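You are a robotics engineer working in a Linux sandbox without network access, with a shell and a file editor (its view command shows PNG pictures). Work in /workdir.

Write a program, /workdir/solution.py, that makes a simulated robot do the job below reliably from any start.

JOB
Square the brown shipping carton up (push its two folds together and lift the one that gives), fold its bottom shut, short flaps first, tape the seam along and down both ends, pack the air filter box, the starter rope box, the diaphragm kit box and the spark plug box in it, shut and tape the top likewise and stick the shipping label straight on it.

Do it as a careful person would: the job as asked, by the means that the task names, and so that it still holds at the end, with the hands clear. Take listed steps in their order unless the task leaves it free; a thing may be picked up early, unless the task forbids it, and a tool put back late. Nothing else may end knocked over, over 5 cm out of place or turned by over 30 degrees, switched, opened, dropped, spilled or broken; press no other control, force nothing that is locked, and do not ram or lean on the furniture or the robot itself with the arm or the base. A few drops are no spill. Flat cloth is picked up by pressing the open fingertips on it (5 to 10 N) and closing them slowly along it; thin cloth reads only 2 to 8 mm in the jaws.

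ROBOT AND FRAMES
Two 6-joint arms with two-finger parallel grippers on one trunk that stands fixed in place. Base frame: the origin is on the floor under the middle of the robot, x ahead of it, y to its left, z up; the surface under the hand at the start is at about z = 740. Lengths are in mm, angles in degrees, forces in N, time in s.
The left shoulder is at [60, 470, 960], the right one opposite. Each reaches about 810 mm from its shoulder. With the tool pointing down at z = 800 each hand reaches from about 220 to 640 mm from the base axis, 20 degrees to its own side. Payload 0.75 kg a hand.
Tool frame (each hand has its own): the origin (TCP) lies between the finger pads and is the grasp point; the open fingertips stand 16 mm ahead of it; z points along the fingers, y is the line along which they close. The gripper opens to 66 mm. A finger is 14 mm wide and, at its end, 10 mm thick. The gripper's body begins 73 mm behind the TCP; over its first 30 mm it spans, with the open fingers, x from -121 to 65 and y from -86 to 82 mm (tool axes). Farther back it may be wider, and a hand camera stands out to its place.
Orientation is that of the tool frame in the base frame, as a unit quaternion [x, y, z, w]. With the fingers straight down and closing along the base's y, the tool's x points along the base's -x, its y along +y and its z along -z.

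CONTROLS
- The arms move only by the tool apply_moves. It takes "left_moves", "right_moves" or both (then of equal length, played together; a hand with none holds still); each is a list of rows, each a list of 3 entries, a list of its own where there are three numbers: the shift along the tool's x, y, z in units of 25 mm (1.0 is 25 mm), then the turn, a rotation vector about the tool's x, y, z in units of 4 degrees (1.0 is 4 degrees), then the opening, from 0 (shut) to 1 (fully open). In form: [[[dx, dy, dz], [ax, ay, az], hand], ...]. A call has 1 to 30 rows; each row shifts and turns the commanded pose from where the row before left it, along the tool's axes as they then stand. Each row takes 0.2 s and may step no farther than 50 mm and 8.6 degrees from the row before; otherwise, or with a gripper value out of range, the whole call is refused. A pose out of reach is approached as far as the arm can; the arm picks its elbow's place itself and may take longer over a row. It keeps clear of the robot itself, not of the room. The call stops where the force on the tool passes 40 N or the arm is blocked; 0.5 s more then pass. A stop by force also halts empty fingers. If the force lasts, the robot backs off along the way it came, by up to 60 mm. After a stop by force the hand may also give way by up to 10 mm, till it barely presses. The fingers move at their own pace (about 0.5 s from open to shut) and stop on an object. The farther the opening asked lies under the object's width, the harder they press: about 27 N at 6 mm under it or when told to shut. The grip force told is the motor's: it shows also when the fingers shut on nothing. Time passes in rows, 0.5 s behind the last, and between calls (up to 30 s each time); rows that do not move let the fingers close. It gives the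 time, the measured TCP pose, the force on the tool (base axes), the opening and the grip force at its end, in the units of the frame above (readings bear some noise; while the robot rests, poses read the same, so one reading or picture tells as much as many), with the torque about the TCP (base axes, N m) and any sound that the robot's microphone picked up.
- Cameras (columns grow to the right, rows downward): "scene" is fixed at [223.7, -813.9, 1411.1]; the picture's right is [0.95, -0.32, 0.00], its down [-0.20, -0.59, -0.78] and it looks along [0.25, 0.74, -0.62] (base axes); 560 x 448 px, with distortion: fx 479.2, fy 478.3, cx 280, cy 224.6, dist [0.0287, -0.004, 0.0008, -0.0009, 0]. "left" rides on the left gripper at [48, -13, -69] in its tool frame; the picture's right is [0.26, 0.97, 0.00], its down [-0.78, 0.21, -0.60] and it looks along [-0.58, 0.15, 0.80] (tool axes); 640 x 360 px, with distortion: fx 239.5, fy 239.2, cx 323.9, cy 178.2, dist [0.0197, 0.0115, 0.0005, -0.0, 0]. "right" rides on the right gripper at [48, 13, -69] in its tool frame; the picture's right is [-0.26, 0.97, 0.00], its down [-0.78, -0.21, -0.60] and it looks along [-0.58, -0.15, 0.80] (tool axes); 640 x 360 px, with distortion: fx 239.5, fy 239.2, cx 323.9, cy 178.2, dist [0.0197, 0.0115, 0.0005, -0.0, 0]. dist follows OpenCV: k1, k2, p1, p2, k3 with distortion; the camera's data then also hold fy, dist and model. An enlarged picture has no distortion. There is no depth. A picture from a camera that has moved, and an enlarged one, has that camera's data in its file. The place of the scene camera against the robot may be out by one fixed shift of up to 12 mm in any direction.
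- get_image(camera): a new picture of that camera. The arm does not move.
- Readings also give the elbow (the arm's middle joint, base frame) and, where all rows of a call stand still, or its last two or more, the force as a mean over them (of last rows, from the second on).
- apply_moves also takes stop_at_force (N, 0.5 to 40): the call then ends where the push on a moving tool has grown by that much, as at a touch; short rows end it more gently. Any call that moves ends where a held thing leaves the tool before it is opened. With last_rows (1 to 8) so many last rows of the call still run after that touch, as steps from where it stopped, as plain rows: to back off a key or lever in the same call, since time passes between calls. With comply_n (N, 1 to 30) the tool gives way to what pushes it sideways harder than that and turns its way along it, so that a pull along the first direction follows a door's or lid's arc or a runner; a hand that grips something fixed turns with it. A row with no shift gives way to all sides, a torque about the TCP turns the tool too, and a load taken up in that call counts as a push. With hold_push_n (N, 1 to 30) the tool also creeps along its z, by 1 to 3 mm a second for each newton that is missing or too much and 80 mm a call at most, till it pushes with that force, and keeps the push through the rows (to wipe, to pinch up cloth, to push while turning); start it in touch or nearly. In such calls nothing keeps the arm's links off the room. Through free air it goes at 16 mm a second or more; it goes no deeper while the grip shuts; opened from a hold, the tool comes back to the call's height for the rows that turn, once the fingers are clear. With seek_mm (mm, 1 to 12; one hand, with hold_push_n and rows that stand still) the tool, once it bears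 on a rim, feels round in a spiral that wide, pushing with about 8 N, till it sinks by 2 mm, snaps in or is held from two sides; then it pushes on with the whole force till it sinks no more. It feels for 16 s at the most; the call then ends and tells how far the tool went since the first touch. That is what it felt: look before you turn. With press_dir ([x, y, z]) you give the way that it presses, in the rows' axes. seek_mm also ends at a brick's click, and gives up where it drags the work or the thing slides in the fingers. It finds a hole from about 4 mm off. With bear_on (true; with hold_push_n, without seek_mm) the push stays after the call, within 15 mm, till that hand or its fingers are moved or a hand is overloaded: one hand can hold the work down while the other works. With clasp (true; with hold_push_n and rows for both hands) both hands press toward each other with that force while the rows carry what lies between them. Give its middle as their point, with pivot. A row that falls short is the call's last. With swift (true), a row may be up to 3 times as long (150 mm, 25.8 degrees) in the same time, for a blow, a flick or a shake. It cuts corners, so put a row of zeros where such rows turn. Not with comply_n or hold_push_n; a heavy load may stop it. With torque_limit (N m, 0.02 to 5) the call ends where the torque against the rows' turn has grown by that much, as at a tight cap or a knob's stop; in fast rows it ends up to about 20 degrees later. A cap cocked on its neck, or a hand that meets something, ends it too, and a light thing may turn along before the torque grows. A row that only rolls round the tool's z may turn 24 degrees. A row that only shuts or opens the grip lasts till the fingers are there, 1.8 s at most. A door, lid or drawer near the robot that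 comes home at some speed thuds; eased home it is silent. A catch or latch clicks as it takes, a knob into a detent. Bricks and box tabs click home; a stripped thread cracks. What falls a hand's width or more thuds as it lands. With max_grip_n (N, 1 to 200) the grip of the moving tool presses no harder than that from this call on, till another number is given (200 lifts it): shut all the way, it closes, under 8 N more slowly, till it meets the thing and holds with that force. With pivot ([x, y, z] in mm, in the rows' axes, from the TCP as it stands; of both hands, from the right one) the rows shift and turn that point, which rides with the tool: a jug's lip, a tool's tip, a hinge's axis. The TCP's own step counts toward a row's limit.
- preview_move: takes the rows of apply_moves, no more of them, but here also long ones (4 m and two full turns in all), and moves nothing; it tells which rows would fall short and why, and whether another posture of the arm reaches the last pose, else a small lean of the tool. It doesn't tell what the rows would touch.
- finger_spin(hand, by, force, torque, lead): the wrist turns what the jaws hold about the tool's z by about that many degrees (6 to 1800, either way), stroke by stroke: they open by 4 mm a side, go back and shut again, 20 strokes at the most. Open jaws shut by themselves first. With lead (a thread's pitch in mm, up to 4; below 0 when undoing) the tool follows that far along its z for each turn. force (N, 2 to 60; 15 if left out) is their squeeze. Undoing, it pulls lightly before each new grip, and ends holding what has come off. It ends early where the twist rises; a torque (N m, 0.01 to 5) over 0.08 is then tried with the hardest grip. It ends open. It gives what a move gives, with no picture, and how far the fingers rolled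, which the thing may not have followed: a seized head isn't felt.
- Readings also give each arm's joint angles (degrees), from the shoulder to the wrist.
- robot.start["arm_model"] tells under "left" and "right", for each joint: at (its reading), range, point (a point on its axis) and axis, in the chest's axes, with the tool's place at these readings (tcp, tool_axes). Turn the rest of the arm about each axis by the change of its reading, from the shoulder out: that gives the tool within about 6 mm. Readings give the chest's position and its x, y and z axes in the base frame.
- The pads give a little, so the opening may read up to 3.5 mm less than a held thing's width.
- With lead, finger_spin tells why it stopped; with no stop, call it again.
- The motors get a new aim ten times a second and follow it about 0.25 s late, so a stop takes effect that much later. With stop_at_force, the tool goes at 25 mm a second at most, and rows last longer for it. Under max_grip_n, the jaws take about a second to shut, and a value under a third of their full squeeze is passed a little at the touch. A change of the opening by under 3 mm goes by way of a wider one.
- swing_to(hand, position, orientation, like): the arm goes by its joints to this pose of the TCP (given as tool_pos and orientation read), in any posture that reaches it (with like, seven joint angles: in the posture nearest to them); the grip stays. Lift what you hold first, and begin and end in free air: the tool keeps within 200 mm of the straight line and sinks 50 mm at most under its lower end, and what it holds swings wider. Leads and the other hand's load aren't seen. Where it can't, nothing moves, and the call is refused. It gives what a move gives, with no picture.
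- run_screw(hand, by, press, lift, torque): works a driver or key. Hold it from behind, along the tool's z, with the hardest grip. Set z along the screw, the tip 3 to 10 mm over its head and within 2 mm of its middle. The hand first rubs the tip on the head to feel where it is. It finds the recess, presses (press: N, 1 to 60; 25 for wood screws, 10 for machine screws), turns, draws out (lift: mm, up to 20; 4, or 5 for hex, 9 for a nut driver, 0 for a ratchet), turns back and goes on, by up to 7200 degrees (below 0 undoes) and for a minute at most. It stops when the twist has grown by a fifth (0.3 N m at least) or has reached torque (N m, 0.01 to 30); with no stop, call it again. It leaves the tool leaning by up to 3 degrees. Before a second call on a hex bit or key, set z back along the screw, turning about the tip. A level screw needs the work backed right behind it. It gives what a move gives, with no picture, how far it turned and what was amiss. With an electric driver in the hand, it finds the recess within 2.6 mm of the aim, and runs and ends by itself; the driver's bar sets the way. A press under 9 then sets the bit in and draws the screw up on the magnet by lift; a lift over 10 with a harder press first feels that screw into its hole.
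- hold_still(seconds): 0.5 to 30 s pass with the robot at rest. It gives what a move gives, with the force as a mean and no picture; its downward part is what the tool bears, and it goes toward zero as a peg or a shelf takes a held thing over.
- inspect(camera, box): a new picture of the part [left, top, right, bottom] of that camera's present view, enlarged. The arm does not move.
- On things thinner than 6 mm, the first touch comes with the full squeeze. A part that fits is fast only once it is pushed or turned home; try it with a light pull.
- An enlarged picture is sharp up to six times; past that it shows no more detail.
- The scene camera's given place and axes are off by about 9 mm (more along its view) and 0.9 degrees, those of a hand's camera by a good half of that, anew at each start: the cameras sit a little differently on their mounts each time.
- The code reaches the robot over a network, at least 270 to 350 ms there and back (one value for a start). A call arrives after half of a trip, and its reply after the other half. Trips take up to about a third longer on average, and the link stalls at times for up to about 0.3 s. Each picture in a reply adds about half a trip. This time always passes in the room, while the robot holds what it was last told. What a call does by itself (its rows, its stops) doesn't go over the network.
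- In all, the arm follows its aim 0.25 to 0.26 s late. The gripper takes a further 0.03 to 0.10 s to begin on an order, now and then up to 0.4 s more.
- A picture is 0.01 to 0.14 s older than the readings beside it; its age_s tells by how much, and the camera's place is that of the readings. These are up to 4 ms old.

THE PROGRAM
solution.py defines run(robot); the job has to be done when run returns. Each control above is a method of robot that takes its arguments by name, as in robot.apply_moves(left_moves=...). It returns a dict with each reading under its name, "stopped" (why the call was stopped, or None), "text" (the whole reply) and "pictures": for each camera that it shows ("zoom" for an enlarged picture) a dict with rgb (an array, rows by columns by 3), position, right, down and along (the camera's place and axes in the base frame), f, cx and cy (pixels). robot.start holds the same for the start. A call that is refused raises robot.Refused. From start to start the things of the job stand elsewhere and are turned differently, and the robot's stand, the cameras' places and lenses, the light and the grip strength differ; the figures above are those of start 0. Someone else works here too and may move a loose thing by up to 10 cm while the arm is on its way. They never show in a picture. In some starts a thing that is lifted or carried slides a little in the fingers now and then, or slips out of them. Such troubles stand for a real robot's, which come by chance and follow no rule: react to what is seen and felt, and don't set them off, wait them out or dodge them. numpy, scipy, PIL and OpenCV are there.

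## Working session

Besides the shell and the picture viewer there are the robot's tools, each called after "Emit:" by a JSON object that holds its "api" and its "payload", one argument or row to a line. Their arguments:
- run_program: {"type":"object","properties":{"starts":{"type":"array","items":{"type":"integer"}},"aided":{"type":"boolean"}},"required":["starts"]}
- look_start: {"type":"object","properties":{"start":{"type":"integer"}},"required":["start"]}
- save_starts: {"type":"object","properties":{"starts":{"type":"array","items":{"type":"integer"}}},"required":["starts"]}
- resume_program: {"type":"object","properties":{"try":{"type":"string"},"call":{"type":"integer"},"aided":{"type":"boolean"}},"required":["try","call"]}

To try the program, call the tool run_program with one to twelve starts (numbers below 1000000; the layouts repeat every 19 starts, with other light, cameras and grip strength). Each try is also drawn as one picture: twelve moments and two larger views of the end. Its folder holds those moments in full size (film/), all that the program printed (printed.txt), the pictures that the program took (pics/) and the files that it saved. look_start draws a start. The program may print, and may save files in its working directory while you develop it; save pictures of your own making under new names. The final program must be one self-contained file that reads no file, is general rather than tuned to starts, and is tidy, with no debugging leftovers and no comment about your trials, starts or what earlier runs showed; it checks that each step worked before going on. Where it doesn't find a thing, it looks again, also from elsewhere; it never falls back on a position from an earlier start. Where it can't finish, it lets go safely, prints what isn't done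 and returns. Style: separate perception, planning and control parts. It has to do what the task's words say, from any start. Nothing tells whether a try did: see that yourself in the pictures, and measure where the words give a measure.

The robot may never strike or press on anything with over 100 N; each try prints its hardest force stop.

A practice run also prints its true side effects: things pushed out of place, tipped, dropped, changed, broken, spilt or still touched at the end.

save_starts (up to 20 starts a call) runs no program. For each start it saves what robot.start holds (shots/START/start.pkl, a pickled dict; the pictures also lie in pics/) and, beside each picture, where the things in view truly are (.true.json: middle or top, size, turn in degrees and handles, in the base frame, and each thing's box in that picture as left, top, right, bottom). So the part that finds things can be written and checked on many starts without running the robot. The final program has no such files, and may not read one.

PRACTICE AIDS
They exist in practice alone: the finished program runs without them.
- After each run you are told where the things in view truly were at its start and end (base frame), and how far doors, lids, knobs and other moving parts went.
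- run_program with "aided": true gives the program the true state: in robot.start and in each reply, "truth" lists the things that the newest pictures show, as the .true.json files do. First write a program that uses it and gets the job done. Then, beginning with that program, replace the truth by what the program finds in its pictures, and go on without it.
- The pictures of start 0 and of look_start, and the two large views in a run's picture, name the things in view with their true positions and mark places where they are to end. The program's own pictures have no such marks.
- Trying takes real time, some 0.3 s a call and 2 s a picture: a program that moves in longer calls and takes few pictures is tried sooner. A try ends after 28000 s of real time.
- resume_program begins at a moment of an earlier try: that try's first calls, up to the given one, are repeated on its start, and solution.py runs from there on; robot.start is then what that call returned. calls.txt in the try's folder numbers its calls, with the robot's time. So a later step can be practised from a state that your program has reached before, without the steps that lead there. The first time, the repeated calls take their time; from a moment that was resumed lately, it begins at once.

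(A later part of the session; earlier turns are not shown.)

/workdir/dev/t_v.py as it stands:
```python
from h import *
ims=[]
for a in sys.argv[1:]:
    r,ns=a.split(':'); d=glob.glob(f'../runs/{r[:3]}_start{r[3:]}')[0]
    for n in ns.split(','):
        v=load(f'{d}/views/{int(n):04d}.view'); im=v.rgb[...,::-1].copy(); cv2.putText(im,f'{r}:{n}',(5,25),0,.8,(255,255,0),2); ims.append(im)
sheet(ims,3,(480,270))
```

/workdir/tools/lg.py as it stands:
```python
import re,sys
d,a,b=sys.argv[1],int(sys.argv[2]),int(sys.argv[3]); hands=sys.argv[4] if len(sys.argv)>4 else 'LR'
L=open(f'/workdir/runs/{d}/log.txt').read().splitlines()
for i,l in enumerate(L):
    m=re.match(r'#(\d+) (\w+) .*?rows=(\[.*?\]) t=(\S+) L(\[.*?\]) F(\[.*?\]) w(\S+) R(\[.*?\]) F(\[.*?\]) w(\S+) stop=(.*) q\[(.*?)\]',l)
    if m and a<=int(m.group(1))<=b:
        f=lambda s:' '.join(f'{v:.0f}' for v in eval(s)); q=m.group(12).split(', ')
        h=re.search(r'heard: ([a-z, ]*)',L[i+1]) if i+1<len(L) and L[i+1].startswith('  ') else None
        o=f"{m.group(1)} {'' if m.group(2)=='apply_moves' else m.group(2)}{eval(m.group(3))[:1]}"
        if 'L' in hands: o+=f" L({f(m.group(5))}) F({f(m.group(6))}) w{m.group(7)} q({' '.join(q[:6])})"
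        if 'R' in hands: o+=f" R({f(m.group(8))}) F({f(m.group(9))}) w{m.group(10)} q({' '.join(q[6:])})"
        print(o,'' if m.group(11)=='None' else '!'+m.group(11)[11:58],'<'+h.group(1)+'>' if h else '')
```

```bash
cd /workdir; sed -n '/== 4/,/== 5/p' runs/079_start106/notes.txt | cut -c1-230;  sed -n '/== 11/,/== 12/p' runs/079_start97/notes.txt | cut -c1-230
```

```text
[174 t398 c43] == 4 shutting and taping the bottom
[179 t404 c44] see_carton  true K[401  86 819] y-97 Z[57 -7] c85 B[0 -0 0 0] T[0 -0 0 0] err [ 0.  1. -0.] -0.5 
[199 t458 c58] see_carton  true K[414 -31 866] y-62 Z[0 0] c90 B[0 -0 0 0] T[0 -0 0 0] err [-1.  1.  1.] -0.6 
[199 t458 c58] carry 412.0 -28.0 -62.0 180 true K[414 -31 866] y-62 Z[0 0] c90 B[0 -0 0 0] T[0 -0 0 0] err [-1.  1.  1.] -0.6 
[199 t458 c58] bare_stretches  {'right end', 'left end', 'middle'}
[208 t483 c59] shut_short_flaps  true K[421 -35 866] y-66 Z[0 0] c88 B[110 91 -2 -2] T[0 -0 0 -1] err [-8.  5.  1.] 3.2 
[216 t516 c60] shut_long_flaps  true K[419 -36 866] y-66 Z[0 0] c87 B[90 90 90 90] T[-0 -0 4 -1] err [-5.  5.  1.] 3.1 
[218 t519 c67] see_carton  true K[419 -36 866] y-66 Z[0 0] c87 B[90 90 90 90] T[-0 -0 4 -1] err [1. 1. 1.] 1.3 
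[220 t529 c68] see_gun  air[370 470]45(6,-1,-1) spa[330 320]90(4,-2,-1) sta[520 310]90(5,-3,0) dia[512 418]0(1,8,89) gun -2,-0,0 label -1,-2,-0
[229 t541 c68] lift_gun  true K[419 -36 866] y-66 Z[0 0] c87 B[90 90 90 90] T[-0 -0 4 -2] err [1. 1. 1.] 1.2 
[230 t541 c68] gun_slip  4.351554503362097
[232 t548 c69] gun_slip  11.25843721615576
[256 t614 c72] gun_slip  24.222265699595827
[259 t624 c73] gun_slip  9.20437401106815
[264 t631 c73] put_gun_down  true K[420 -35 866] y-66 Z[0 0] c88 B[90 90 90 90] T[-0 -0 2 -0] err [-1.  0.  1.] 1.3 243:snap, rip 244:rip, rip 247:rip 249:rip 250:rip 254:snap
[265 t631 c73] tape_seam  true K[420 -35 866] y-66 Z[0 0] c88 B[90 90 90 90] T[-0 -0 2 -0] err [-1.  0.  1.] 1.3 
[269 t639 c74] see_carton  true K[420 -35 866] y-66 Z[0 0] c88 B[90 90 90 90] T[-0 -0 2 -0] err [-0.  1.  1.] -0.4 
[272 t648 c74] bare_stretches  {'right end', 'middle'}
[276 t653 c74] recover  true K[420 -35 866] y-66 Z[0 0] c88 B[90 90 90 90] T[-0 -0 2 -0] err [-0.  1.  1.] -0.7 
[280 t661 c81] see_carton  true K[420 -35 866] y-66 Z[0 0] c88 B[90 90 90 90] T[-0 -0 2 -0] err [-0.  1.  1.] -0.5 
[299 t714 c97] see_carton  true K[412 -31 866] y-61 Z[0 0] c88 B[90 90 90 90] T[-0 -0 1 -0] err [-1.  1.  1.] -0.2 
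[299 t714 c97] carry 412.0 -28.0 -62.0 180 true K[412 -31 866] y-61 Z[0 0] c88 B[90 90 90 90] T[-0 -0 1 -0] err [-1.  1.  1.] -0.2 
[303 t720 c99] see_carton  true K[412 -31 866] y-61 Z[0 0] c88 B[90 90 90 90] T[-0 -0 1 -0] err [-1.  1.  1.] -0.2 
[306 t728 c99] bare_stretches  {'right end', 'middle'}
[313 t748 c100] shut_long_flaps  true K[411 -31 866] y-60 Z[0 0] c88 B[90 90 90 90] T[-0 -0 1 -0] err [-0.  1.  1.] -0.5 
[315 t752 c101] see_carton  true K[411 -31 866] y-60 Z[0 0] c88 B[90 90 90 90] T[-0 -0 1 -0] err [-1. -0.  1.] -0.1 
[317 t756 c101] see_gun  air[370 470]45(6,-1,-1) spa[330 320]90(4,-2,-1) sta[520 310]90(5,-3,0) dia[512 418]0(1,8,89) gun -1,-0,0 label -1,-2,-0
[327 t769 c101] lift_gun  true K[411 -31 866] y-61 Z[0 0] c88 B[90 90 90 90] T[-0 -0 1 -0] err [-1. -0.  1.] 0.1 
[328 t769 c102] gun_slip  1.41297803505475
[330 t776 c103] gun_slip  19.586215304138893
[332 t780 c103] gun_slip  1.0462434216904115
[335 t788 c104] gun_slip  8.272915875751869
[340 t796 c104] put_gun_down  true K[411 -31 866] y-61 Z[0 0] c88 B[90 90 90 90] T[-0 -0 1 -0] err [-1. -0.  1.] 0.1 
[342 t798 c104] see_gun  air[370 470]45(6,-1,-1) spa[330 320]90(4,-2,-1) sta[520 310]90(5,-3,0) dia[512 418]0(1,8,89) gun -2,-0,1 label -1,-2,-0
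[351 t810 c105] lift_gun  true K[411 -31 866] y-61 Z[0 0] c88 B[90 90 90 90] T[-0 -0 1 -0] err [-1. -0.  1.] 0.1 
[352 t810 c105] gun_slip  1.0450400522511332
[354 t817 c105] gun_slip  8.256785116637987
[369 t856 c106] gun_slip  10.722067769953812
[373 t867 c108] gun_slip  18.708069777574984
[376 t872 c109] gun_slip  0.18564477355084882
[381 t879 c109] put_gun_down  true K[411 -31 867] y-61 Z[0 0] c88 B[90 90 90 90] T[-0 -0 1 -0] err [-1. -0.  0.] 0.1 
[382 t879 c109] tape_seam  true K[411 -31 867] y-61 Z[0 0] c88 B[90 90 90 90] T[-0 -0 1 -0] err [-1. -0.  0.] 0.1 
[386 t887 c110] see_carton  true K[412 -31 866] y-61 Z[0 0] c88 B[90 90 90 90] T[-0 -0 1 -0] err [-1.  1.  1.] -0.3 
[389 t894 c110] bare_stretches  {'right end', 'middle'}
[393 t900 c110] recover  true K[412 -31 866] y-61 Z[0 0] c88 B[90 90 90 90] T[-0 -0 1 -0] err [-1.  1.  1.] -0.4 
[397 t908 c115] see_carton  true K[412 -31 866] y-61 Z[0 0] c88 B[90 90 90 90] T[-0 -0 1 -0] err [-1.  1.  1.] -0.3 
[397 t908 c117] bare_stretches  {'right end', 'left end', 'middle'}
[404 t937 c117] shut_long_flaps  true K[411 -31 866] y-61 Z[0 0] c87 B[90 90 90 90] T[-0 -0 1 -0] err [0. 1. 1.] -0.4 
[406 t940 c119] see_carton  true K[411 -31 866] y-60 Z[0 0] c87 B[90 90 90 90] T[-0 -0 1 -0] err [-1.  1.  1.] 0.2 
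[408 t944 c119] see_gun  air[370 470]45(6,-1,-1) spa[330 320]90(4,-2,-1) sta[520 310]90(5,-3,0) dia[512 418]0(1,8,89) gun -2,-1,1 label -1,-2,-0
[417 t956 c119] lift_gun  true K[411 -31 866] y-60 Z[0 0] c87 B[90 90 90 90] T[-0 -0 1 -0] err [-1.  1.  1.] 0.1 
[418 t956 c120] gun_slip  0.9274054545206535
[420 t963 c123] gun_slip  20.497755641804893
[422 t969 c123] gun_slip  1.4209518811582267
[425 t976 c123] gun_slip  5.1491276725874355
[430 t984 c123] put_gun_down  true K[411 -31 866] y-61 Z[0 0] c87 B[90 90 90 90] T[-0 -0 1 -0] err [-1.  1.  1.] 0.2 
[432 t986 c124] see_gun  air[370 470]45(6,-1,-1) spa[330 320]90(4,-2,-1) sta[520 310]90(5,-3,0) dia[512 418]0(1,8,89) gun -2,0,-0 label -1,-2,-0
[441 t998 c124] lift_gun  true K[411 -31 866] y-61 Z[0 0] c87 B[90 90 90 90] T[-0 -0 1 -0] err [-1.  1.  1.] 0.2 
[442 t998 c124] gun_slip  1.6607676102858495
[444 t1006 c125] gun_slip  7.367759530015964
[468 t1071 c126] gun_slip  2.451670163649299
[471 t1080 c126] gun_slip  5.390691516403476
[476 t1087 c126] put_gun_down  true K[412 -31 866] y-60 Z[0 0] c87 B[90 90 90 90] T[-0 -0 0 -0] err [-2.  1.  1.] 0.0 451:rip, rip 454:rip, rip, rip 455:rip, rip 458:rip 461:rip 462:rip 466:snap
[477 t1087 c126] tape_seam  true K[412 -31 866] y-60 Z[0 0] c87 B[90 90 90 90] T[-0 -0 0 -0] err [-2.  1.  1.] 0.0 
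[481 t1095 c128] see_carton  true K[412 -31 866] y-61 Z[0 0] c87 B[90 90 90 90] T[-0 -0 0 -0] err [-1.  1.  1.] -0.4 
[487 t1112 c128] bare_stretches  set()
[488 t1113 c128] CK s5 call 488
[488 t1113 c128] == 5 turning the carton upright
[541 t1241 c164] == 11 shutting and taping the top
[545 t1250 c166] see_carton  true K[397  58 792] y90 Z[0 0] c88 B[90 90 90 90] T[-0 -2 -33 -33] err [-1.  5.  0.] -178.9 
[567 t1301 c181] see_carton  true K[397 -32 792] y113 Z[0 0] c88 B[90 90 90 90] T[-0 -2 -33 -33] err [0. 5. 0.] -178.6 
[567 t1301 c181] carry 396.0 -28.0 -64.0 0 true K[397 -32 792] y113 Z[0 0] c88 B[90 90 90 90] T[-0 -2 -33 -33] err [0. 5. 0.] -178.6 
[567 t1301 c181] bare_stretches  {'middle', 'right end', 'left end'}
[576 t1326 c182] shut_short_flaps  true K[401 -37 792] y112 Z[0 0] c88 B[90 90 90 90] T[96 109 -33 -33] err [-4. 10.  0.] -177.2 
[584 t1357 c183] shut_long_flaps  true K[400 -34 792] y113 Z[0 0] c88 B[90 90 90 90] T[90 90 90 90] err [-3.  7.  0.] -178.1 
[586 t1360 c184] see_carton  true K[400 -34 792] y113 Z[0 0] c88 B[90 90 90 90] T[90 90 90 90] err [1. 4. 0.] -179.0 
[588 t1364 c184] see_gun  gun 6,7,2 label 2,7,1
[597 t1376 c184] lift_gun  true K[400 -34 792] y113 Z[0 0] c88 B[90 90 90 90] T[90 90 90 90] err [1. 4. 0.] -179.1 
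[598 t1376 c185] gun_slip  4.534532201466365
[601 t1385 c185] gun_slip  2.8155151284376116
[615 t1423 c186] gun_slip  4.5567082345301495
[620 t1435 c187] gun_slip  4.844716331606074
[625 t1442 c187] put_gun_down  true K[400 -35 792] y113 Z[0 0] c88 B[90 90 90 90] T[90 90 90 90] err [1. 4. 0.] -179.0 608:rip, rip 609:rip 611:rip, snap, rip 616:snap
[626 t1442 c187] tape_seam  true K[400 -35 792] y113 Z[0 0] c88 B[90 90 90 90] T[90 90 90 90] err [1. 4. 0.] -179.0 
[630 t1451 c188] see_carton  true K[400 -35 792] y113 Z[0 0] c88 B[90 90 90 90] T[90 90 90 90] err [0. 4. 0.] -178.8 
[633 t1460 c189] bare_stretches  {'middle', 'left end'}
[637 t1466 c189] recover  true K[400 -35 792] y113 Z[0 0] c88 B[90 90 90 90] T[90 90 90 90] err [1. 4. 1.] -178.8 
[641 t1474 c198] see_carton  true K[400 -35 792] y113 Z[0 0] c88 B[90 90 90 90] T[90 90 90 90] err [1. 4. 0.] -178.8 
[645 t1490 c204] see_carton  true K[400 -35 792] y113 Z[0 0] c88 B[90 90 90 90] T[90 90 90 90] err [0. 4. 0.] -178.7 
[648 t1500 c204] bare_stretches  {'middle', 'left end'}
[655 t1524 c205] shut_long_flaps  true K[401 -34 792] y113 Z[0 0] c88 B[90 90 90 90] T[90 90 90 90] err [-0.  4.  0.] -178.8 
[657 t1527 c206] see_carton  true K[401 -34 792] y113 Z[0 0] c88 B[90 90 90 90] T[90 90 90 90] err [1. 3. 0.] -179.2 
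[659 t1532 c207] see_gun  gun 5,7,2 label 2,7,1
[668 t1544 c207] lift_gun  true K[401 -34 792] y113 Z[0 0] c88 B[90 90 90 90] T[90 90 90 90] err [1. 3. 0.] -179.1 
[669 t1544 c207] gun_slip  0.2572751417063022
[672 t1553 c208] gun_slip  4.249492325429608
[687 t1592 c209] gun_slip  5.677520871508509
[691 t1603 c210] gun_slip  1.7543450937389198
[696 t1611 c210] put_gun_down  true K[401 -34 792] y113 Z[0 0] c88 B[90 90 90 90] T[90 90 90 90] err [1. 3. 0.] -179.0 680:rip, rip 683:rip, rip, rip 688:snap
[697 t1611 c210] tape_seam  true K[401 -34 792] y113 Z[0 0] c88 B[90 90 90 90] T[90 90 90 90] err [1. 3. 0.] -179.0 
[701 t1619 c211] see_carton  true K[401 -34 792] y113 Z[0 0] c88 B[90 90 90 90] T[90 90 90 90] err [0. 4. 0.] -178.9 
[704 t1628 c211] bare_stretches  {'left end'}
[704 t1628 c212] carry 425 30 46 0.0 true K[401 -34 792] y113 Z[0 0] c88 B[90 90 90 90] T[90 90 90 90] err [0. 4. 0.] -178.9 
[704 t1628 c213] carry 410 30 46 0.0 true K[401 -34 792] y113 Z[0 0] c88 B[90 90 90 90] T[90 90 90 90] err [0. 4. 0.] -178.9 
[704 t1628 c213] carry 425 45 46 0.0 true K[401 -34 792] y113 Z[0 0] c88 B[90 90 90 90] T[90 90 90 90] err [0. 4. 0.] -178.9 
[704 t1628 c213] carry 410 45 46 0.0 true K[401 -34 792] y113 Z[0 0] c88 B[90 90 90 90] T[90 90 90 90] err [0. 4. 0.] -178.9 
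[704 t1628 c214] carry 425 15 46 0.0 true K[401 -34 792] y113 Z[0 0] c88 B[90 90 90 90] T[90 90 90 90] err [0. 4. 0.] -178.9 
[704 t1628 c215] carry 440 30 46 0.0 true K[401 -34 792] y113 Z[0 0] c88 B[90 90 90 90] T[90 90 90 90] err [0. 4. 0.] -178.9 
[704 t1628 c215] carry 410 15 46 0.0 true K[401 -34 792] y113 Z[0 0] c88 B[90 90 90 90] T[90 90 90 90] err [0. 4. 0.] -178.9 
[704 t1628 c216] carry 440 45 46 0.0 true K[401 -34 792] y113 Z[0 0] c88 B[90 90 90 90] T[90 90 90 90] err [0. 4. 0.] -178.9 
[704 t1628 c216] carry 395 30 46 0.0 true K[401 -34 792] y113 Z[0 0] c88 B[90 90 90 90] T[90 90 90 90] err [0. 4. 0.] -178.9 
[704 t1628 c217] carry 425 60 46 0.0 true K[401 -34 792] y113 Z[0 0] c88 B[90 90 90 90] T[90 90 90 90] err [0. 4. 0.] -178.9 
[704 t1628 c217] carry 395 45 46 0.0 true K[401 -34 792] y113 Z[0 0] c88 B[90 90 90 90] T[90 90 90 90] err [0. 4. 0.] -178.9 
[704 t1628 c218] carry 410 60 46 0.0 true K[401 -34 792] y113 Z[0 0] c88 B[90 90 90 90] T[90 90 90 90] err [0. 4. 0.] -178.9 
[704 t1628 c219] carry 425 30 -12 0.0 true K[401 -34 792] y113 Z[0 0] c88 B[90 90 90 90] T[90 90 90 90] err [0. 4. 0.] -178.9 
[704 t1628 c221] carry 410 30 -12 0.0 true K[401 -34 792] y113 Z[0 0] c88 B[90 90 90 90] T[90 90 90 90] err [0. 4. 0.] -178.9 
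[704 t1628 c222] carry 425 45 -12 0.0 true K[401 -34 792] y113 Z[0 0] c88 B[90 90 90 90] T[90 90 90 90] err [0. 4. 0.] -178.9 
[704 t1628 c223] carry 410 45 -12 0.0 true K[401 -34 792] y113 Z[0 0] c88 B[90 90 90 90] T[90 90 90 90] err [0. 4. 0.] -178.9 
[704 t1628 c224] carry 425 15 -12 0.0 true K[401 -34 792] y113 Z[0 0] c88 B[90 90 90 90] T[90 90 90 90] err [0. 4. 0.] -178.9 
[704 t1628 c225] carry 440 30 -12 0.0 true K[401 -34 792] y113 Z[0 0] c88 B[90 90 90 90] T[90 90 90 90] err [0. 4. 0.] -178.9 
[704 t1628 c226] carry 410 15 -12 0.0 true K[401 -34 792] y113 Z[0 0] c88 B[90 90 90 90] T[90 90 90 90] err [0. 4. 0.] -178.9 
[704 t1628 c227] carry 440 45 -12 0.0 true K[401 -34 792] y113 Z[0 0] c88 B[90 90 90 90] T[90 90 90 90] err [0. 4. 0.] -178.9 
[704 t1628 c228] carry 395 30 -12 0.0 true K[401 -34 792] y113 Z[0 0] c88 B[90 90 90 90] T[90 90 90 90] err [0. 4. 0.] -178.9 
[704 t1628 c229] carry 425 60 -12 0.0 true K[401 -34 792] y113 Z[0 0] c88 B[90 90 90 90] T[90 90 90 90] err [0. 4. 0.] -178.9 
[704 t1628 c231] carry 395 45 -12 0.0 true K[401 -34 792] y113 Z[0 0] c88 B[90 90 90 90] T[90 90 90 90] err [0. 4. 0.] -178.9 
[704 t1628 c232] carry 410 60 -12 0.0 true K[401 -34 792] y113 Z[0 0] c88 B[90 90 90 90] T[90 90 90 90] err [0. 4. 0.] -178.9 
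[704 t1628 c233] carry 425 30 -42 0.0 true K[401 -34 792] y113 Z[0 0] c88 B[90 90 90 90] T[90 90 90 90] err [0. 4. 0.] -178.9 
[704 t1628 c235] carry 410 30 -42 0.0 true K[401 -34 792] y113 Z[0 0] c88 B[90 90 90 90] T[90 90 90 90] err [0. 4. 0.] -178.9 
[704 t1628 c236] carry 425 45 -42 0.0 true K[401 -34 792] y113 Z[0 0] c88 B[90 90 90 90] T[90 90 90 90] err [0. 4. 0.] -178.9 
[704 t1628 c237] carry 410 45 -42 0.0 true K[401 -34 792] y113 Z[0 0] c88 B[90 90 90 90] T[90 90 90 90] err [0. 4. 0.] -178.9 
[704 t1628 c238] carry 425 15 -42 0.0 true K[401 -34 792] y113 Z[0 0] c88 B[90 90 90 90] T[90 90 90 90] err [0. 4. 0.] -178.9 
[704 t1628 c240] carry 440 30 -42 0.0 true K[401 -34 792] y113 Z[0 0] c88 B[90 90 90 90] T[90 90 90 90] err [0. 4. 0.] -178.9 
[721 t1696 c245] see_carton  true K[410   4 792] y134 Z[0 0] c88 B[90 90 90 90] T[90 90 90 90] err [-0.  4.  0.] -178.8 
[721 t1696 c245] carry 410 15 -42 0.0 true K[410   4 792] y134 Z[0 0] c88 B[90 90 90 90] T[90 90 90 90] err [-0.  4.  0.] -178.8 
[730 t1727 c253] FAIL in carry right hand out of reach, approached as far as the arm can: row 1 (row 1: the arm would meet the robot's body; short by 3.0 mm and 1.0 degrees)
[741 t1753 c256] recover  no carton 
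[745 t1761 c260] see_carton  true K[410   4 792] y134 Z[0 0] c88 B[90 90 90 90] T[90 90 90 90] err [-1.  5.  0.] -178.9 
[763 t1810 c274] see_carton  true K[395 -32 792] y111 Z[0 0] c88 B[90 90 90 90] T[90 90 90 90] err [0. 4. 0.] -178.8 
[763 t1810 c274] carry 396.0 -28.0 -64.0 0 true K[395 -32 792] y111 Z[0 0] c88 B[90 90 90 90] T[90 90 90 90] err [0. 4. 0.] -178.8 
[767 t1816 c276] see_carton  true K[395 -32 792] y111 Z[0 0] c88 B[90 90 90 90] T[90 90 90 90] err [0. 4. 0.] -178.8 
[770 t1826 c276] bare_stretches  {'left end'}
[770 t1826 c277] carry 425 30 46 0.0 true K[395 -32 792] y111 Z[0 0] c88 B[90 90 90 90] T[90 90 90 90] err [0. 4. 0.] -178.8 
[770 t1826 c278] carry 410 30 46 0.0 true K[395 -32 792] y111 Z[0 0] c88 B[90 90 90 90] T[90 90 90 90] err [0. 4. 0.] -178.8 
[770 t1826 c278] carry 425 45 46 0.0 true K[395 -32 792] y111 Z[0 0] c88 B[90 90 90 90] T[90 90 90 90] err [0. 4. 0.] -178.8 
[770 t1826 c279] carry 410 45 46 0.0 true K[395 -32 792] y111 Z[0 0] c88 B[90 90 90 90] T[90 90 90 90] err [0. 4. 0.] -178.8 
[770 t1826 c279] carry 425 15 46 0.0 true K[395 -32 792] y111 Z[0 0] c88 B[90 90 90 90] T[90 90 90 90] err [0. 4. 0.] -178.8 
[770 t1826 c280] carry 440 30 46 0.0 true K[395 -32 792] y111 Z[0 0] c88 B[90 90 90 90] T[90 90 90 90] err [0. 4. 0.] -178.8 
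[770 t1826 c281] carry 410 15 46 0.0 true K[395 -32 792] y111 Z[0 0] c88 B[90 90 90 90] T[90 90 90 90] err [0. 4. 0.] -178.8 
[770 t1826 c282] carry 440 45 46 0.0 true K[395 -32 792] y111 Z[0 0] c88 B[90 90 90 90] T[90 90 90 90] err [0. 4. 0.] -178.8 
[770 t1826 c282] carry 395 30 46 0.0 true K[395 -32 792] y111 Z[0 0] c88 B[90 90 90 90] T[90 90 90 90] err [0. 4. 0.] -178.8 
[770 t1826 c283] carry 425 60 46 0.0 true K[395 -32 792] y111 Z[0 0] c88 B[90 90 90 90] T[90 90 90 90] err [0. 4. 0.] -178.8 
[770 t1826 c283] carry 395 45 46 0.0 true K[395 -32 792] y111 Z[0 0] c88 B[90 90 90 90] T[90 90 90 90] err [0. 4. 0.] -178.8 
[770 t1826 c284] carry 410 60 46 0.0 true K[395 -32 792] y111 Z[0 0] c88 B[90 90 90 90] T[90 90 90 90] err [0. 4. 0.] -178.8 
[770 t1826 c285] carry 425 30 -12 0.0 true K[395 -32 792] y111 Z[0 0] c88 B[90 90 90 90] T[90 90 90 90] err [0. 4. 0.] -178.8 
[770 t1826 c287] carry 410 30 -12 0.0 true K[395 -32 792] y111 Z[0 0] c88 B[90 90 90 90] T[90 90 90 90] err [0. 4. 0.] -178.8 
[770 t1826 c288] carry 425 45 -12 0.0 true K[395 -32 792] y111 Z[0 0] c88 B[90 90 90 90] T[90 90 90 90] err [0. 4. 0.] -178.8 
[770 t1826 c289] carry 410 45 -12 0.0 true K[395 -32 792] y111 Z[0 0] c88 B[90 90 90 90] T[90 90 90 90] err [0. 4. 0.] -178.8 
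[770 t1826 c290] carry 425 15 -12 0.0 true K[395 -32 792] y111 Z[0 0] c88 B[90 90 90 90] T[90 90 90 90] err [0. 4. 0.] -178.8 
[770 t1826 c291] carry 440 30 -12 0.0 true K[395 -32 792] y111 Z[0 0] c88 B[90 90 90 90] T[90 90 90 90] err [0. 4. 0.] -178.8 
[770 t1826 c293] carry 410 15 -12 0.0 true K[395 -32 792] y111 Z[0 0] c88 B[90 90 90 90] T[90 90 90 90] err [0. 4. 0.] -178.8 
[770 t1826 c294] carry 440 45 -12 0.0 true K[395 -32 792] y111 Z[0 0] c88 B[90 90 90 90] T[90 90 90 90] err [0. 4. 0.] -178.8 
[770 t1826 c295] carry 395 30 -12 0.0 true K[395 -32 792] y111 Z[0 0] c88 B[90 90 90 90] T[90 90 90 90] err [0. 4. 0.] -178.8 
[770 t1826 c296] carry 425 60 -12 0.0 true K[395 -32 792] y111 Z[0 0] c88 B[90 90 90 90] T[90 90 90 90] err [0. 4. 0.] -178.8 
[770 t1826 c297] carry 395 45 -12 0.0 true K[395 -32 792] y111 Z[0 0] c88 B[90 90 90 90] T[90 90 90 90] err [0. 4. 0.] -178.8 
[770 t1826 c298] carry 410 60 -12 0.0 true K[395 -32 792] y111 Z[0 0] c88 B[90 90 90 90] T[90 90 90 90] err [0. 4. 0.] -178.8 
[770 t1826 c299] carry 425 30 -42 0.0 true K[395 -32 792] y111 Z[0 0] c88 B[90 90 90 90] T[90 90 90 90] err [0. 4. 0.] -178.8 
[770 t1826 c300] carry 410 30 -42 0.0 true K[395 -32 792] y111 Z[0 0] c88 B[90 90 90 90] T[90 90 90 90] err [0. 4. 0.] -178.8 
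[770 t1826 c301] carry 425 45 -42 0.0 true K[395 -32 792] y111 Z[0 0] c88 B[90 90 90 90] T[90 90 90 90] err [0. 4. 0.] -178.8 
[770 t1826 c303] carry 410 45 -42 0.0 true K[395 -32 792] y111 Z[0 0] c88 B[90 90 90 90] T[90 90 90 90] err [0. 4. 0.] -178.8 
[770 t1826 c304] carry 425 15 -42 0.0 true K[395 -32 792] y111 Z[0 0] c88 B[90 90 90 90] T[90 90 90 90] err [0. 4. 0.] -178.8 
[770 t1826 c305] carry 440 30 -42 0.0 true K[395 -32 792] y111 Z[0 0] c88 B[90 90 90 90] T[90 90 90 90] err [0. 4. 0.] -178.8 
[787 t1894 c311] see_carton  true K[409   7 792] y134 Z[0 0] c88 B[90 90 90 90] T[90 90 90 90] err [-0.  5.  0.] -178.9 
[787 t1894 c311] carry 410 15 -42 0.0 true K[409   7 792] y134 Z[0 0] c88 B[90 90 90 90] T[90 90 90 90] err [-0.  5.  0.] -178.9 
[795 t1924 c319] FAIL in carry right hand out of reach, approached as far as the arm can: row 1 (row 1: the arm would meet the robot's body; short by 8.0 mm and 1.0 degrees)
[806 t1952 c322] recover  no carton 
[810 t1959 c326] see_carton  true K[409   7 792] y134 Z[0 0] c88 B[90 90 90 90] T[90 90 90 90] err [-0.  5.  0.] -178.9 
[828 t2006 c336] see_carton  true K[395 -33 792] y110 Z[0 0] c88 B[90 90 90 90] T[90 90 90 90] err [0. 4. 0.] -178.7 
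[828 t2006 c336] carry 396.0 -28.0 -64.0 0 true K[395 -33 792] y110 Z[0 0] c88 B[90 90 90 90] T[90 90 90 90] err [0. 4. 0.] -178.7 
[832 t2010 c337] see_carton  true K[395 -33 792] y110 Z[0 0] c88 B[90 90 90 90] T[90 90 90 90] err [0. 4. 0.] -178.9 
[835 t2020 c337] bare_stretches  {'left end'}
[835 t2020 c337] carry 425 30 46 0.0 true K[395 -33 792] y110 Z[0 0] c88 B[90 90 90 90] T[90 90 90 90] err [0. 4. 0.] -178.9 
[835 t2020 c338] carry 410 30 46 0.0 true K[395 -33 792] y110 Z[0 0] c88 B[90 90 90 90] T[90 90 90 90] err [0. 4. 0.] -178.9 
[835 t2020 c339] carry 425 45 46 0.0 true K[395 -33 792] y110 Z[0 0] c88 B[90 90 90 90] T[90 90 90 90] err [0. 4. 0.] -178.9 
[835 t2020 c339] carry 410 45 46 0.0 true K[395 -33 792] y110 Z[0 0] c88 B[90 90 90 90] T[90 90 90 90] err [0. 4. 0.] -178.9 
[835 t2020 c340] carry 425 15 46 0.0 true K[395 -33 792] y110 Z[0 0] c88 B[90 90 90 90] T[90 90 90 90] err [0. 4. 0.] -178.9 
[835 t2020 c340] carry 440 30 46 0.0 true K[395 -33 792] y110 Z[0 0] c88 B[90 90 90 90] T[90 90 90 90] err [0. 4. 0.] -178.9 
[835 t2020 c340] carry 410 15 46 0.0 true K[395 -33 792] y110 Z[0 0] c88 B[90 90 90 90] T[90 90 90 90] err [0. 4. 0.] -178.9 
[835 t2020 c341] carry 440 45 46 0.0 true K[395 -33 792] y110 Z[0 0] c88 B[90 90 90 90] T[90 90 90 90] err [0. 4. 0.] -178.9 
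[835 t2020 c341] carry 395 30 46 0.0 true K[395 -33 792] y110 Z[0 0] c88 B[90 90 90 90] T[90 90 90 90] err [0. 4. 0.] -178.9 
[835 t2020 c342] carry 425 60 46 0.0 true K[395 -33 792] y110 Z[0 0] c88 B[90 90 90 90] T[90 90 90 90] err [0. 4. 0.] -178.9 
[835 t2020 c342] carry 395 45 46 0.0 true K[395 -33 792] y110 Z[0 0] c88 B[90 90 90 90] T[90 90 90 90] err [0. 4. 0.] -178.9 
[835 t2020 c342] carry 410 60 46 0.0 true K[395 -33 792] y110 Z[0 0] c88 B[90 90 90 90] T[90 90 90 90] err [0. 4. 0.] -178.9 
[835 t2020 c343] carry 425 30 -12 0.0 true K[395 -33 792] y110 Z[0 0] c88 B[90 90 90 90] T[90 90 90 90] err [0. 4. 0.] -178.9 
[835 t2020 c344] carry 410 30 -12 0.0 true K[395 -33 792] y110 Z[0 0] c88 B[90 90 90 90] T[90 90 90 90] err [0. 4. 0.] -178.9 
[835 t2020 c346] carry 425 45 -12 0.0 true K[395 -33 792] y110 Z[0 0] c88 B[90 90 90 90] T[90 90 90 90] err [0. 4. 0.] -178.9 
[835 t2020 c347] carry 410 45 -12 0.0 true K[395 -33 792] y110 Z[0 0] c88 B[90 90 90 90] T[90 90 90 90] err [0. 4. 0.] -178.9 
[835 t2020 c348] carry 425 15 -12 0.0 true K[395 -33 792] y110 Z[0 0] c88 B[90 90 90 90] T[90 90 90 90] err [0. 4. 0.] -178.9 
[835 t2020 c349] carry 440 30 -12 0.0 true K[395 -33 792] y110 Z[0 0] c88 B[90 90 90 90] T[90 90 90 90] err [0. 4. 0.] -178.9 
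[835 t2020 c350] carry 410 15 -12 0.0 true K[395 -33 792] y110 Z[0 0] c88 B[90 90 90 90] T[90 90 90 90] err [0. 4. 0.] -178.9 
[835 t2020 c351] carry 440 45 -12 0.0 true K[395 -33 792] y110 Z[0 0] c88 B[90 90 90 90] T[90 90 90 90] err [0. 4. 0.] -178.9 
[835 t2020 c352] carry 395 30 -12 0.0 true K[395 -33 792] y110 Z[0 0] c88 B[90 90 90 90] T[90 90 90 90] err [0. 4. 0.] -178.9 
[835 t2020 c354] carry 425 60 -12 0.0 true K[395 -33 792] y110 Z[0 0] c88 B[90 90 90 90] T[90 90 90 90] err [0. 4. 0.] -178.9 
[835 t2020 c355] carry 395 45 -12 0.0 true K[395 -33 792] y110 Z[0 0] c88 B[90 90 90 90] T[90 90 90 90] err [0. 4. 0.] -178.9 
[835 t2020 c356] carry 410 60 -12 0.0 true K[395 -33 792] y110 Z[0 0] c88 B[90 90 90 90] T[90 90 90 90] err [0. 4. 0.] -178.9 
[835 t2020 c357] carry 425 30 -42 0.0 true K[395 -33 792] y110 Z[0 0] c88 B[90 90 90 90] T[90 90 90 90] err [0. 4. 0.] -178.9 
[835 t2020 c358] carry 410 30 -42 0.0 true K[395 -33 792] y110 Z[0 0] c88 B[90 90 90 90] T[90 90 90 90] err [0. 4. 0.] -178.9 
[835 t2020 c359] carry 425 45 -42 0.0 true K[395 -33 792] y110 Z[0 0] c88 B[90 90 90 90] T[90 90 90 90] err [0. 4. 0.] -178.9 
[835 t2020 c360] carry 410 45 -42 0.0 true K[395 -33 792] y110 Z[0 0] c88 B[90 90 90 90] T[90 90 90 90] err [0. 4. 0.] -178.9 
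[835 t2020 c360] carry 425 15 -42 0.0 true K[395 -33 792] y110 Z[0 0] c88 B[90 90 90 90] T[90 90 90 90] err [0. 4. 0.] -178.9 
[835 t2020 c361] carry 440 30 -42 0.0 true K[395 -33 792] y110 Z[0 0] c88 B[90 90 90 90] T[90 90 90 90] err [0. 4. 0.] -178.9 
[852 t2083 c366] see_carton  true K[406   1 792] y131 Z[0 0] c88 B[90 90 90 90] T[90 90 90 90] err [-0.  4.  0.] -178.7 
[852 t2083 c366] carry 410 15 -42 0.0 true K[406   1 792] y131 Z[0 0] c88 B[90 90 90 90] T[90 90 90 90] err [-0.  4.  0.] -178.7 
[852 t2083 c366] carry 425 30 46 0.0 true K[406   1 792] y131 Z[0 0] c88 B[90 90 90 90] T[90 90 90 90] err [-0.  4.  0.] -178.7 
[874 t2139 c373] see_carton  true K[410  22 793] y-136 Z[0 0] c88 B[90 90 90 90] T[90 90 90 90] err [-0.  4.  0.] 1.2 
[874 t2139 c373] carry 410 30 46 0.0 true K[410  22 793] y-136 Z[0 0] c88 B[90 90 90 90] T[90 90 90 90] err [-0.  4.  0.] 1.2 
[898 t2204 c390] see_carton  true K[402 -32 793] y-68 Z[0 0] c88 B[90 90 90 90] T[90 90 90 90] err [1. 4. 0.] 1.3 
[898 t2204 c390] carry 396.0 -28.0 -64.0 0 true K[402 -32 793] y-68 Z[0 0] c88 B[90 90 90 90] T[90 90 90 90] err [1. 4. 0.] 1.3 
[905 t2228 c391] shut_long_flaps  true K[403 -31 792] y-68 Z[0 0] c88 B[90 90 90 90] T[90 90 90 90] err [0. 4. 0.] 1.2 
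[907 t2231 c392] see_carton  true K[403 -31 792] y-68 Z[0 0] c88 B[90 90 90 90] T[90 90 90 90] err [1. 4. 0.] 0.8 
[909 t2236 c392] see_gun  gun 6,6,2 label 2,7,1
[918 t2248 c392] lift_gun  true K[403 -31 792] y-68 Z[0 0] c88 B[90 90 90 90] T[90 90 90 90] err [1. 4. 0.] 0.8 
[919 t2248 c392] gun_slip  0.8970709668300638
[922 t2257 c393] gun_slip  4.7182912759080535
[933 t2284 c394] gun_slip  3.1298652273619574
[938 t2295 c394] gun_slip  1.216785444720472
[943 t2302 c394] put_gun_down  true K[403 -31 792] y-68 Z[0 0] c88 B[90 90 90 90] T[90 90 90 90] err [1. 4. 0.] 0.9 929:rip, rip 934:snap
[944 t2302 c394] tape_seam  true K[403 -31 792] y-68 Z[0 0] c88 B[90 90 90 90] T[90 90 90 90] err [1. 4. 0.] 0.9 
[948 t2311 c396] see_carton  true K[403 -31 792] y-67 Z[0 0] c88 B[90 90 90 90] T[90 90 90 90] err [0. 4. 0.] 1.0 
[954 t2327 c397] bare_stretches  set()
[955 t2328 c397] CK s12 call 955
[955 t2328 c397] == 12 sticking the label on
```

```bash
cd /workdir; python3 tools/lg.py 079_start106 232 250 R | cut -c1-110; echo;  python3 tools/lg.py 079_start106 354 367 R | cut -c1-110; echo; python3 tools/lg.py 079_start106 444 455 R | cut -c1-110; cd dev; python3 t_v.py 079101:547,549,551 079106:354,369,444
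```

```text
233 [2] R(526 -248 1035) F(1 -0 -2) w21.8 q(29 15 127 -170 64 18)  
234 [1] R(525 -248 1033) F(1 -1 -2) w21.8 q(29 16 127 -169 64 18)  
235 [1] R(524 -248 1030) F(-0 0 -2) w21.8 q(29 16 127 -170 64 18)  
236 [5] R(516 -233 1031) F(2 -7 -4) w21.9 q(32 16 127 -167 64 16)  
237 [8] R(514 -227 1065) F(2 -4 -10) w22.9 q(33 10 126 -166 56 16)  <rip, rip>
238 [23] R(487 -163 1126) F(1 1 -7) w22.1 q(42 5 119 -157 49 -13)  
239 [3] R(486 -161 1120) F(-2 -4 8) w22.2 q(42 6 119 -157 51 -13)  
240 [13] R(445 -76 1128) F(-2 -5 4) w22.1 q(55 11 111 -146 51 -32)  
241 [13] R(445 -76 1128) F(-1 -3 4) w22.1 q(55 11 111 -146 51 -32)  
242 [5] R(445 -76 1128) F(1 -3 4) w22.1 q(55 11 111 -146 51 -32)  
243 [23] R(366 86 1125) F(-1 -6 4) w22.1 q(73 28 84 -126 52 -75)  <snap, rip>
244 [27] R(302 208 1073) F(-1 -10 -4) w22.1 q(81 51 51 -115 48 -117)  <rip, rip>
245 [3] R(298 212 1060) F(-2 -8 -4) w22.1 q(82 52 50 -115 49 -118)  
246 [3] R(287 216 1047) F(-1 2 -3) w22.2 q(82 52 52 -116 48 -119)  
247 [2] R(284 217 1043) F(-1 5 -1) w22.2 q(83 52 53 -116 48 -120)  <rip>
248 [2] R(280 217 1038) F(-2 4 -2) w22.3 q(83 53 54 -116 48 -121)  
249 [2] R(279 217 1030) F(-1 7 -2) w22.8 q(83 53 55 -117 48 -122)  <rip>
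250 [4] R(280 210 1012) F(-2 5 -2) w23.1 q(83 53 58 -120 50 -115)  <rip>

355 [2] R(524 -241 1034) F(1 -0 -1) w21.7 q(30 16 126 -170 63 18)  
356 [1] R(526 -241 1031) F(-5 -3 -4) w21.7 q(30 16 126 -170 63 18)  
357 [1] R(526 -240 1031) F(-4 -3 -2) w21.7 q(30 16 126 -170 63 18)  
358 [5] R(517 -222 1033) F(-3 -8 -2) w21.8 q(33 16 126 -166 64 16)  
359 [8] R(514 -218 1067) F(3 -5 -10) w22.5 q(34 11 124 -165 56 15)  
360 [22] R(486 -152 1126) F(-0 0 -8) w21.9 q(42 6 118 -160 48 -10)  
361 [3] R(484 -149 1120) F(-2 -5 8) w22.0 q(43 7 118 -160 50 -10)  
362 [13] R(440 -67 1128) F(-2 -5 5) w21.9 q(54 11 111 -151 49 -28)  
363 [12] R(440 -67 1128) F(-0 -4 5) w21.9 q(54 11 111 -151 49 -28)  
364 [5] R(440 -67 1128) F(-1 -3 5) w21.9 q(54 11 111 -151 49 -28)  
365 [23] R(346 90 1125) F(-1 -7 4) w21.9 q(74 26 87 -130 50 -72)  
366 [11] R(374 40 1188) F(3 8 -4) w21.9 q(68 15 92 -132 42 -72)  
367 [8] R(374 39 1188) F(2 7 -5) w21.9 q(68 15 92 -132 42 -72)  

445 [2] R(526 -239 1034) F(1 0 -1) w22.1 q(30 16 126 -170 64 18)  
446 [1] R(526 -238 1031) F(-0 -1 -3) w22.1 q(30 16 126 -170 63 18)  
447 [5] R(517 -224 1030) F(5 -3 -7) w22.2 q(33 16 126 -167 64 16)  <rip>
448 [8] R(515 -220 1067) F(2 -5 -10) w22.5 q(33 11 125 -166 56 16)  <rip>
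449 [22] R(484 -152 1124) F(1 -0 -8) w21.7 q(42 6 118 -160 48 -10)  <rip>
450 [3] R(484 -152 1118) F(-2 -4 9) w21.8 q(42 7 119 -160 50 -10)  
451 [13] R(441 -69 1126) F(-1 -4 7) w21.7 q(54 11 112 -152 49 -28)  <rip, rip>
452 [12] R(441 -68 1126) F(-1 -3 7) w21.7 q(54 11 112 -152 49 -27)  
453 [5] R(441 -68 1126) F(0 -3 6) w21.7 q(54 11 112 -152 49 -27)  
454 [23] R(345 88 1124) F(-1 -6 4) w21.7 q(74 26 88 -130 51 -70)  <rip, rip, rip>
455 [27] R(273 204 1070) F(-1 -10 -3) w21.7 q(83 46 60 -119 48 -110)  <rip, rip>
```

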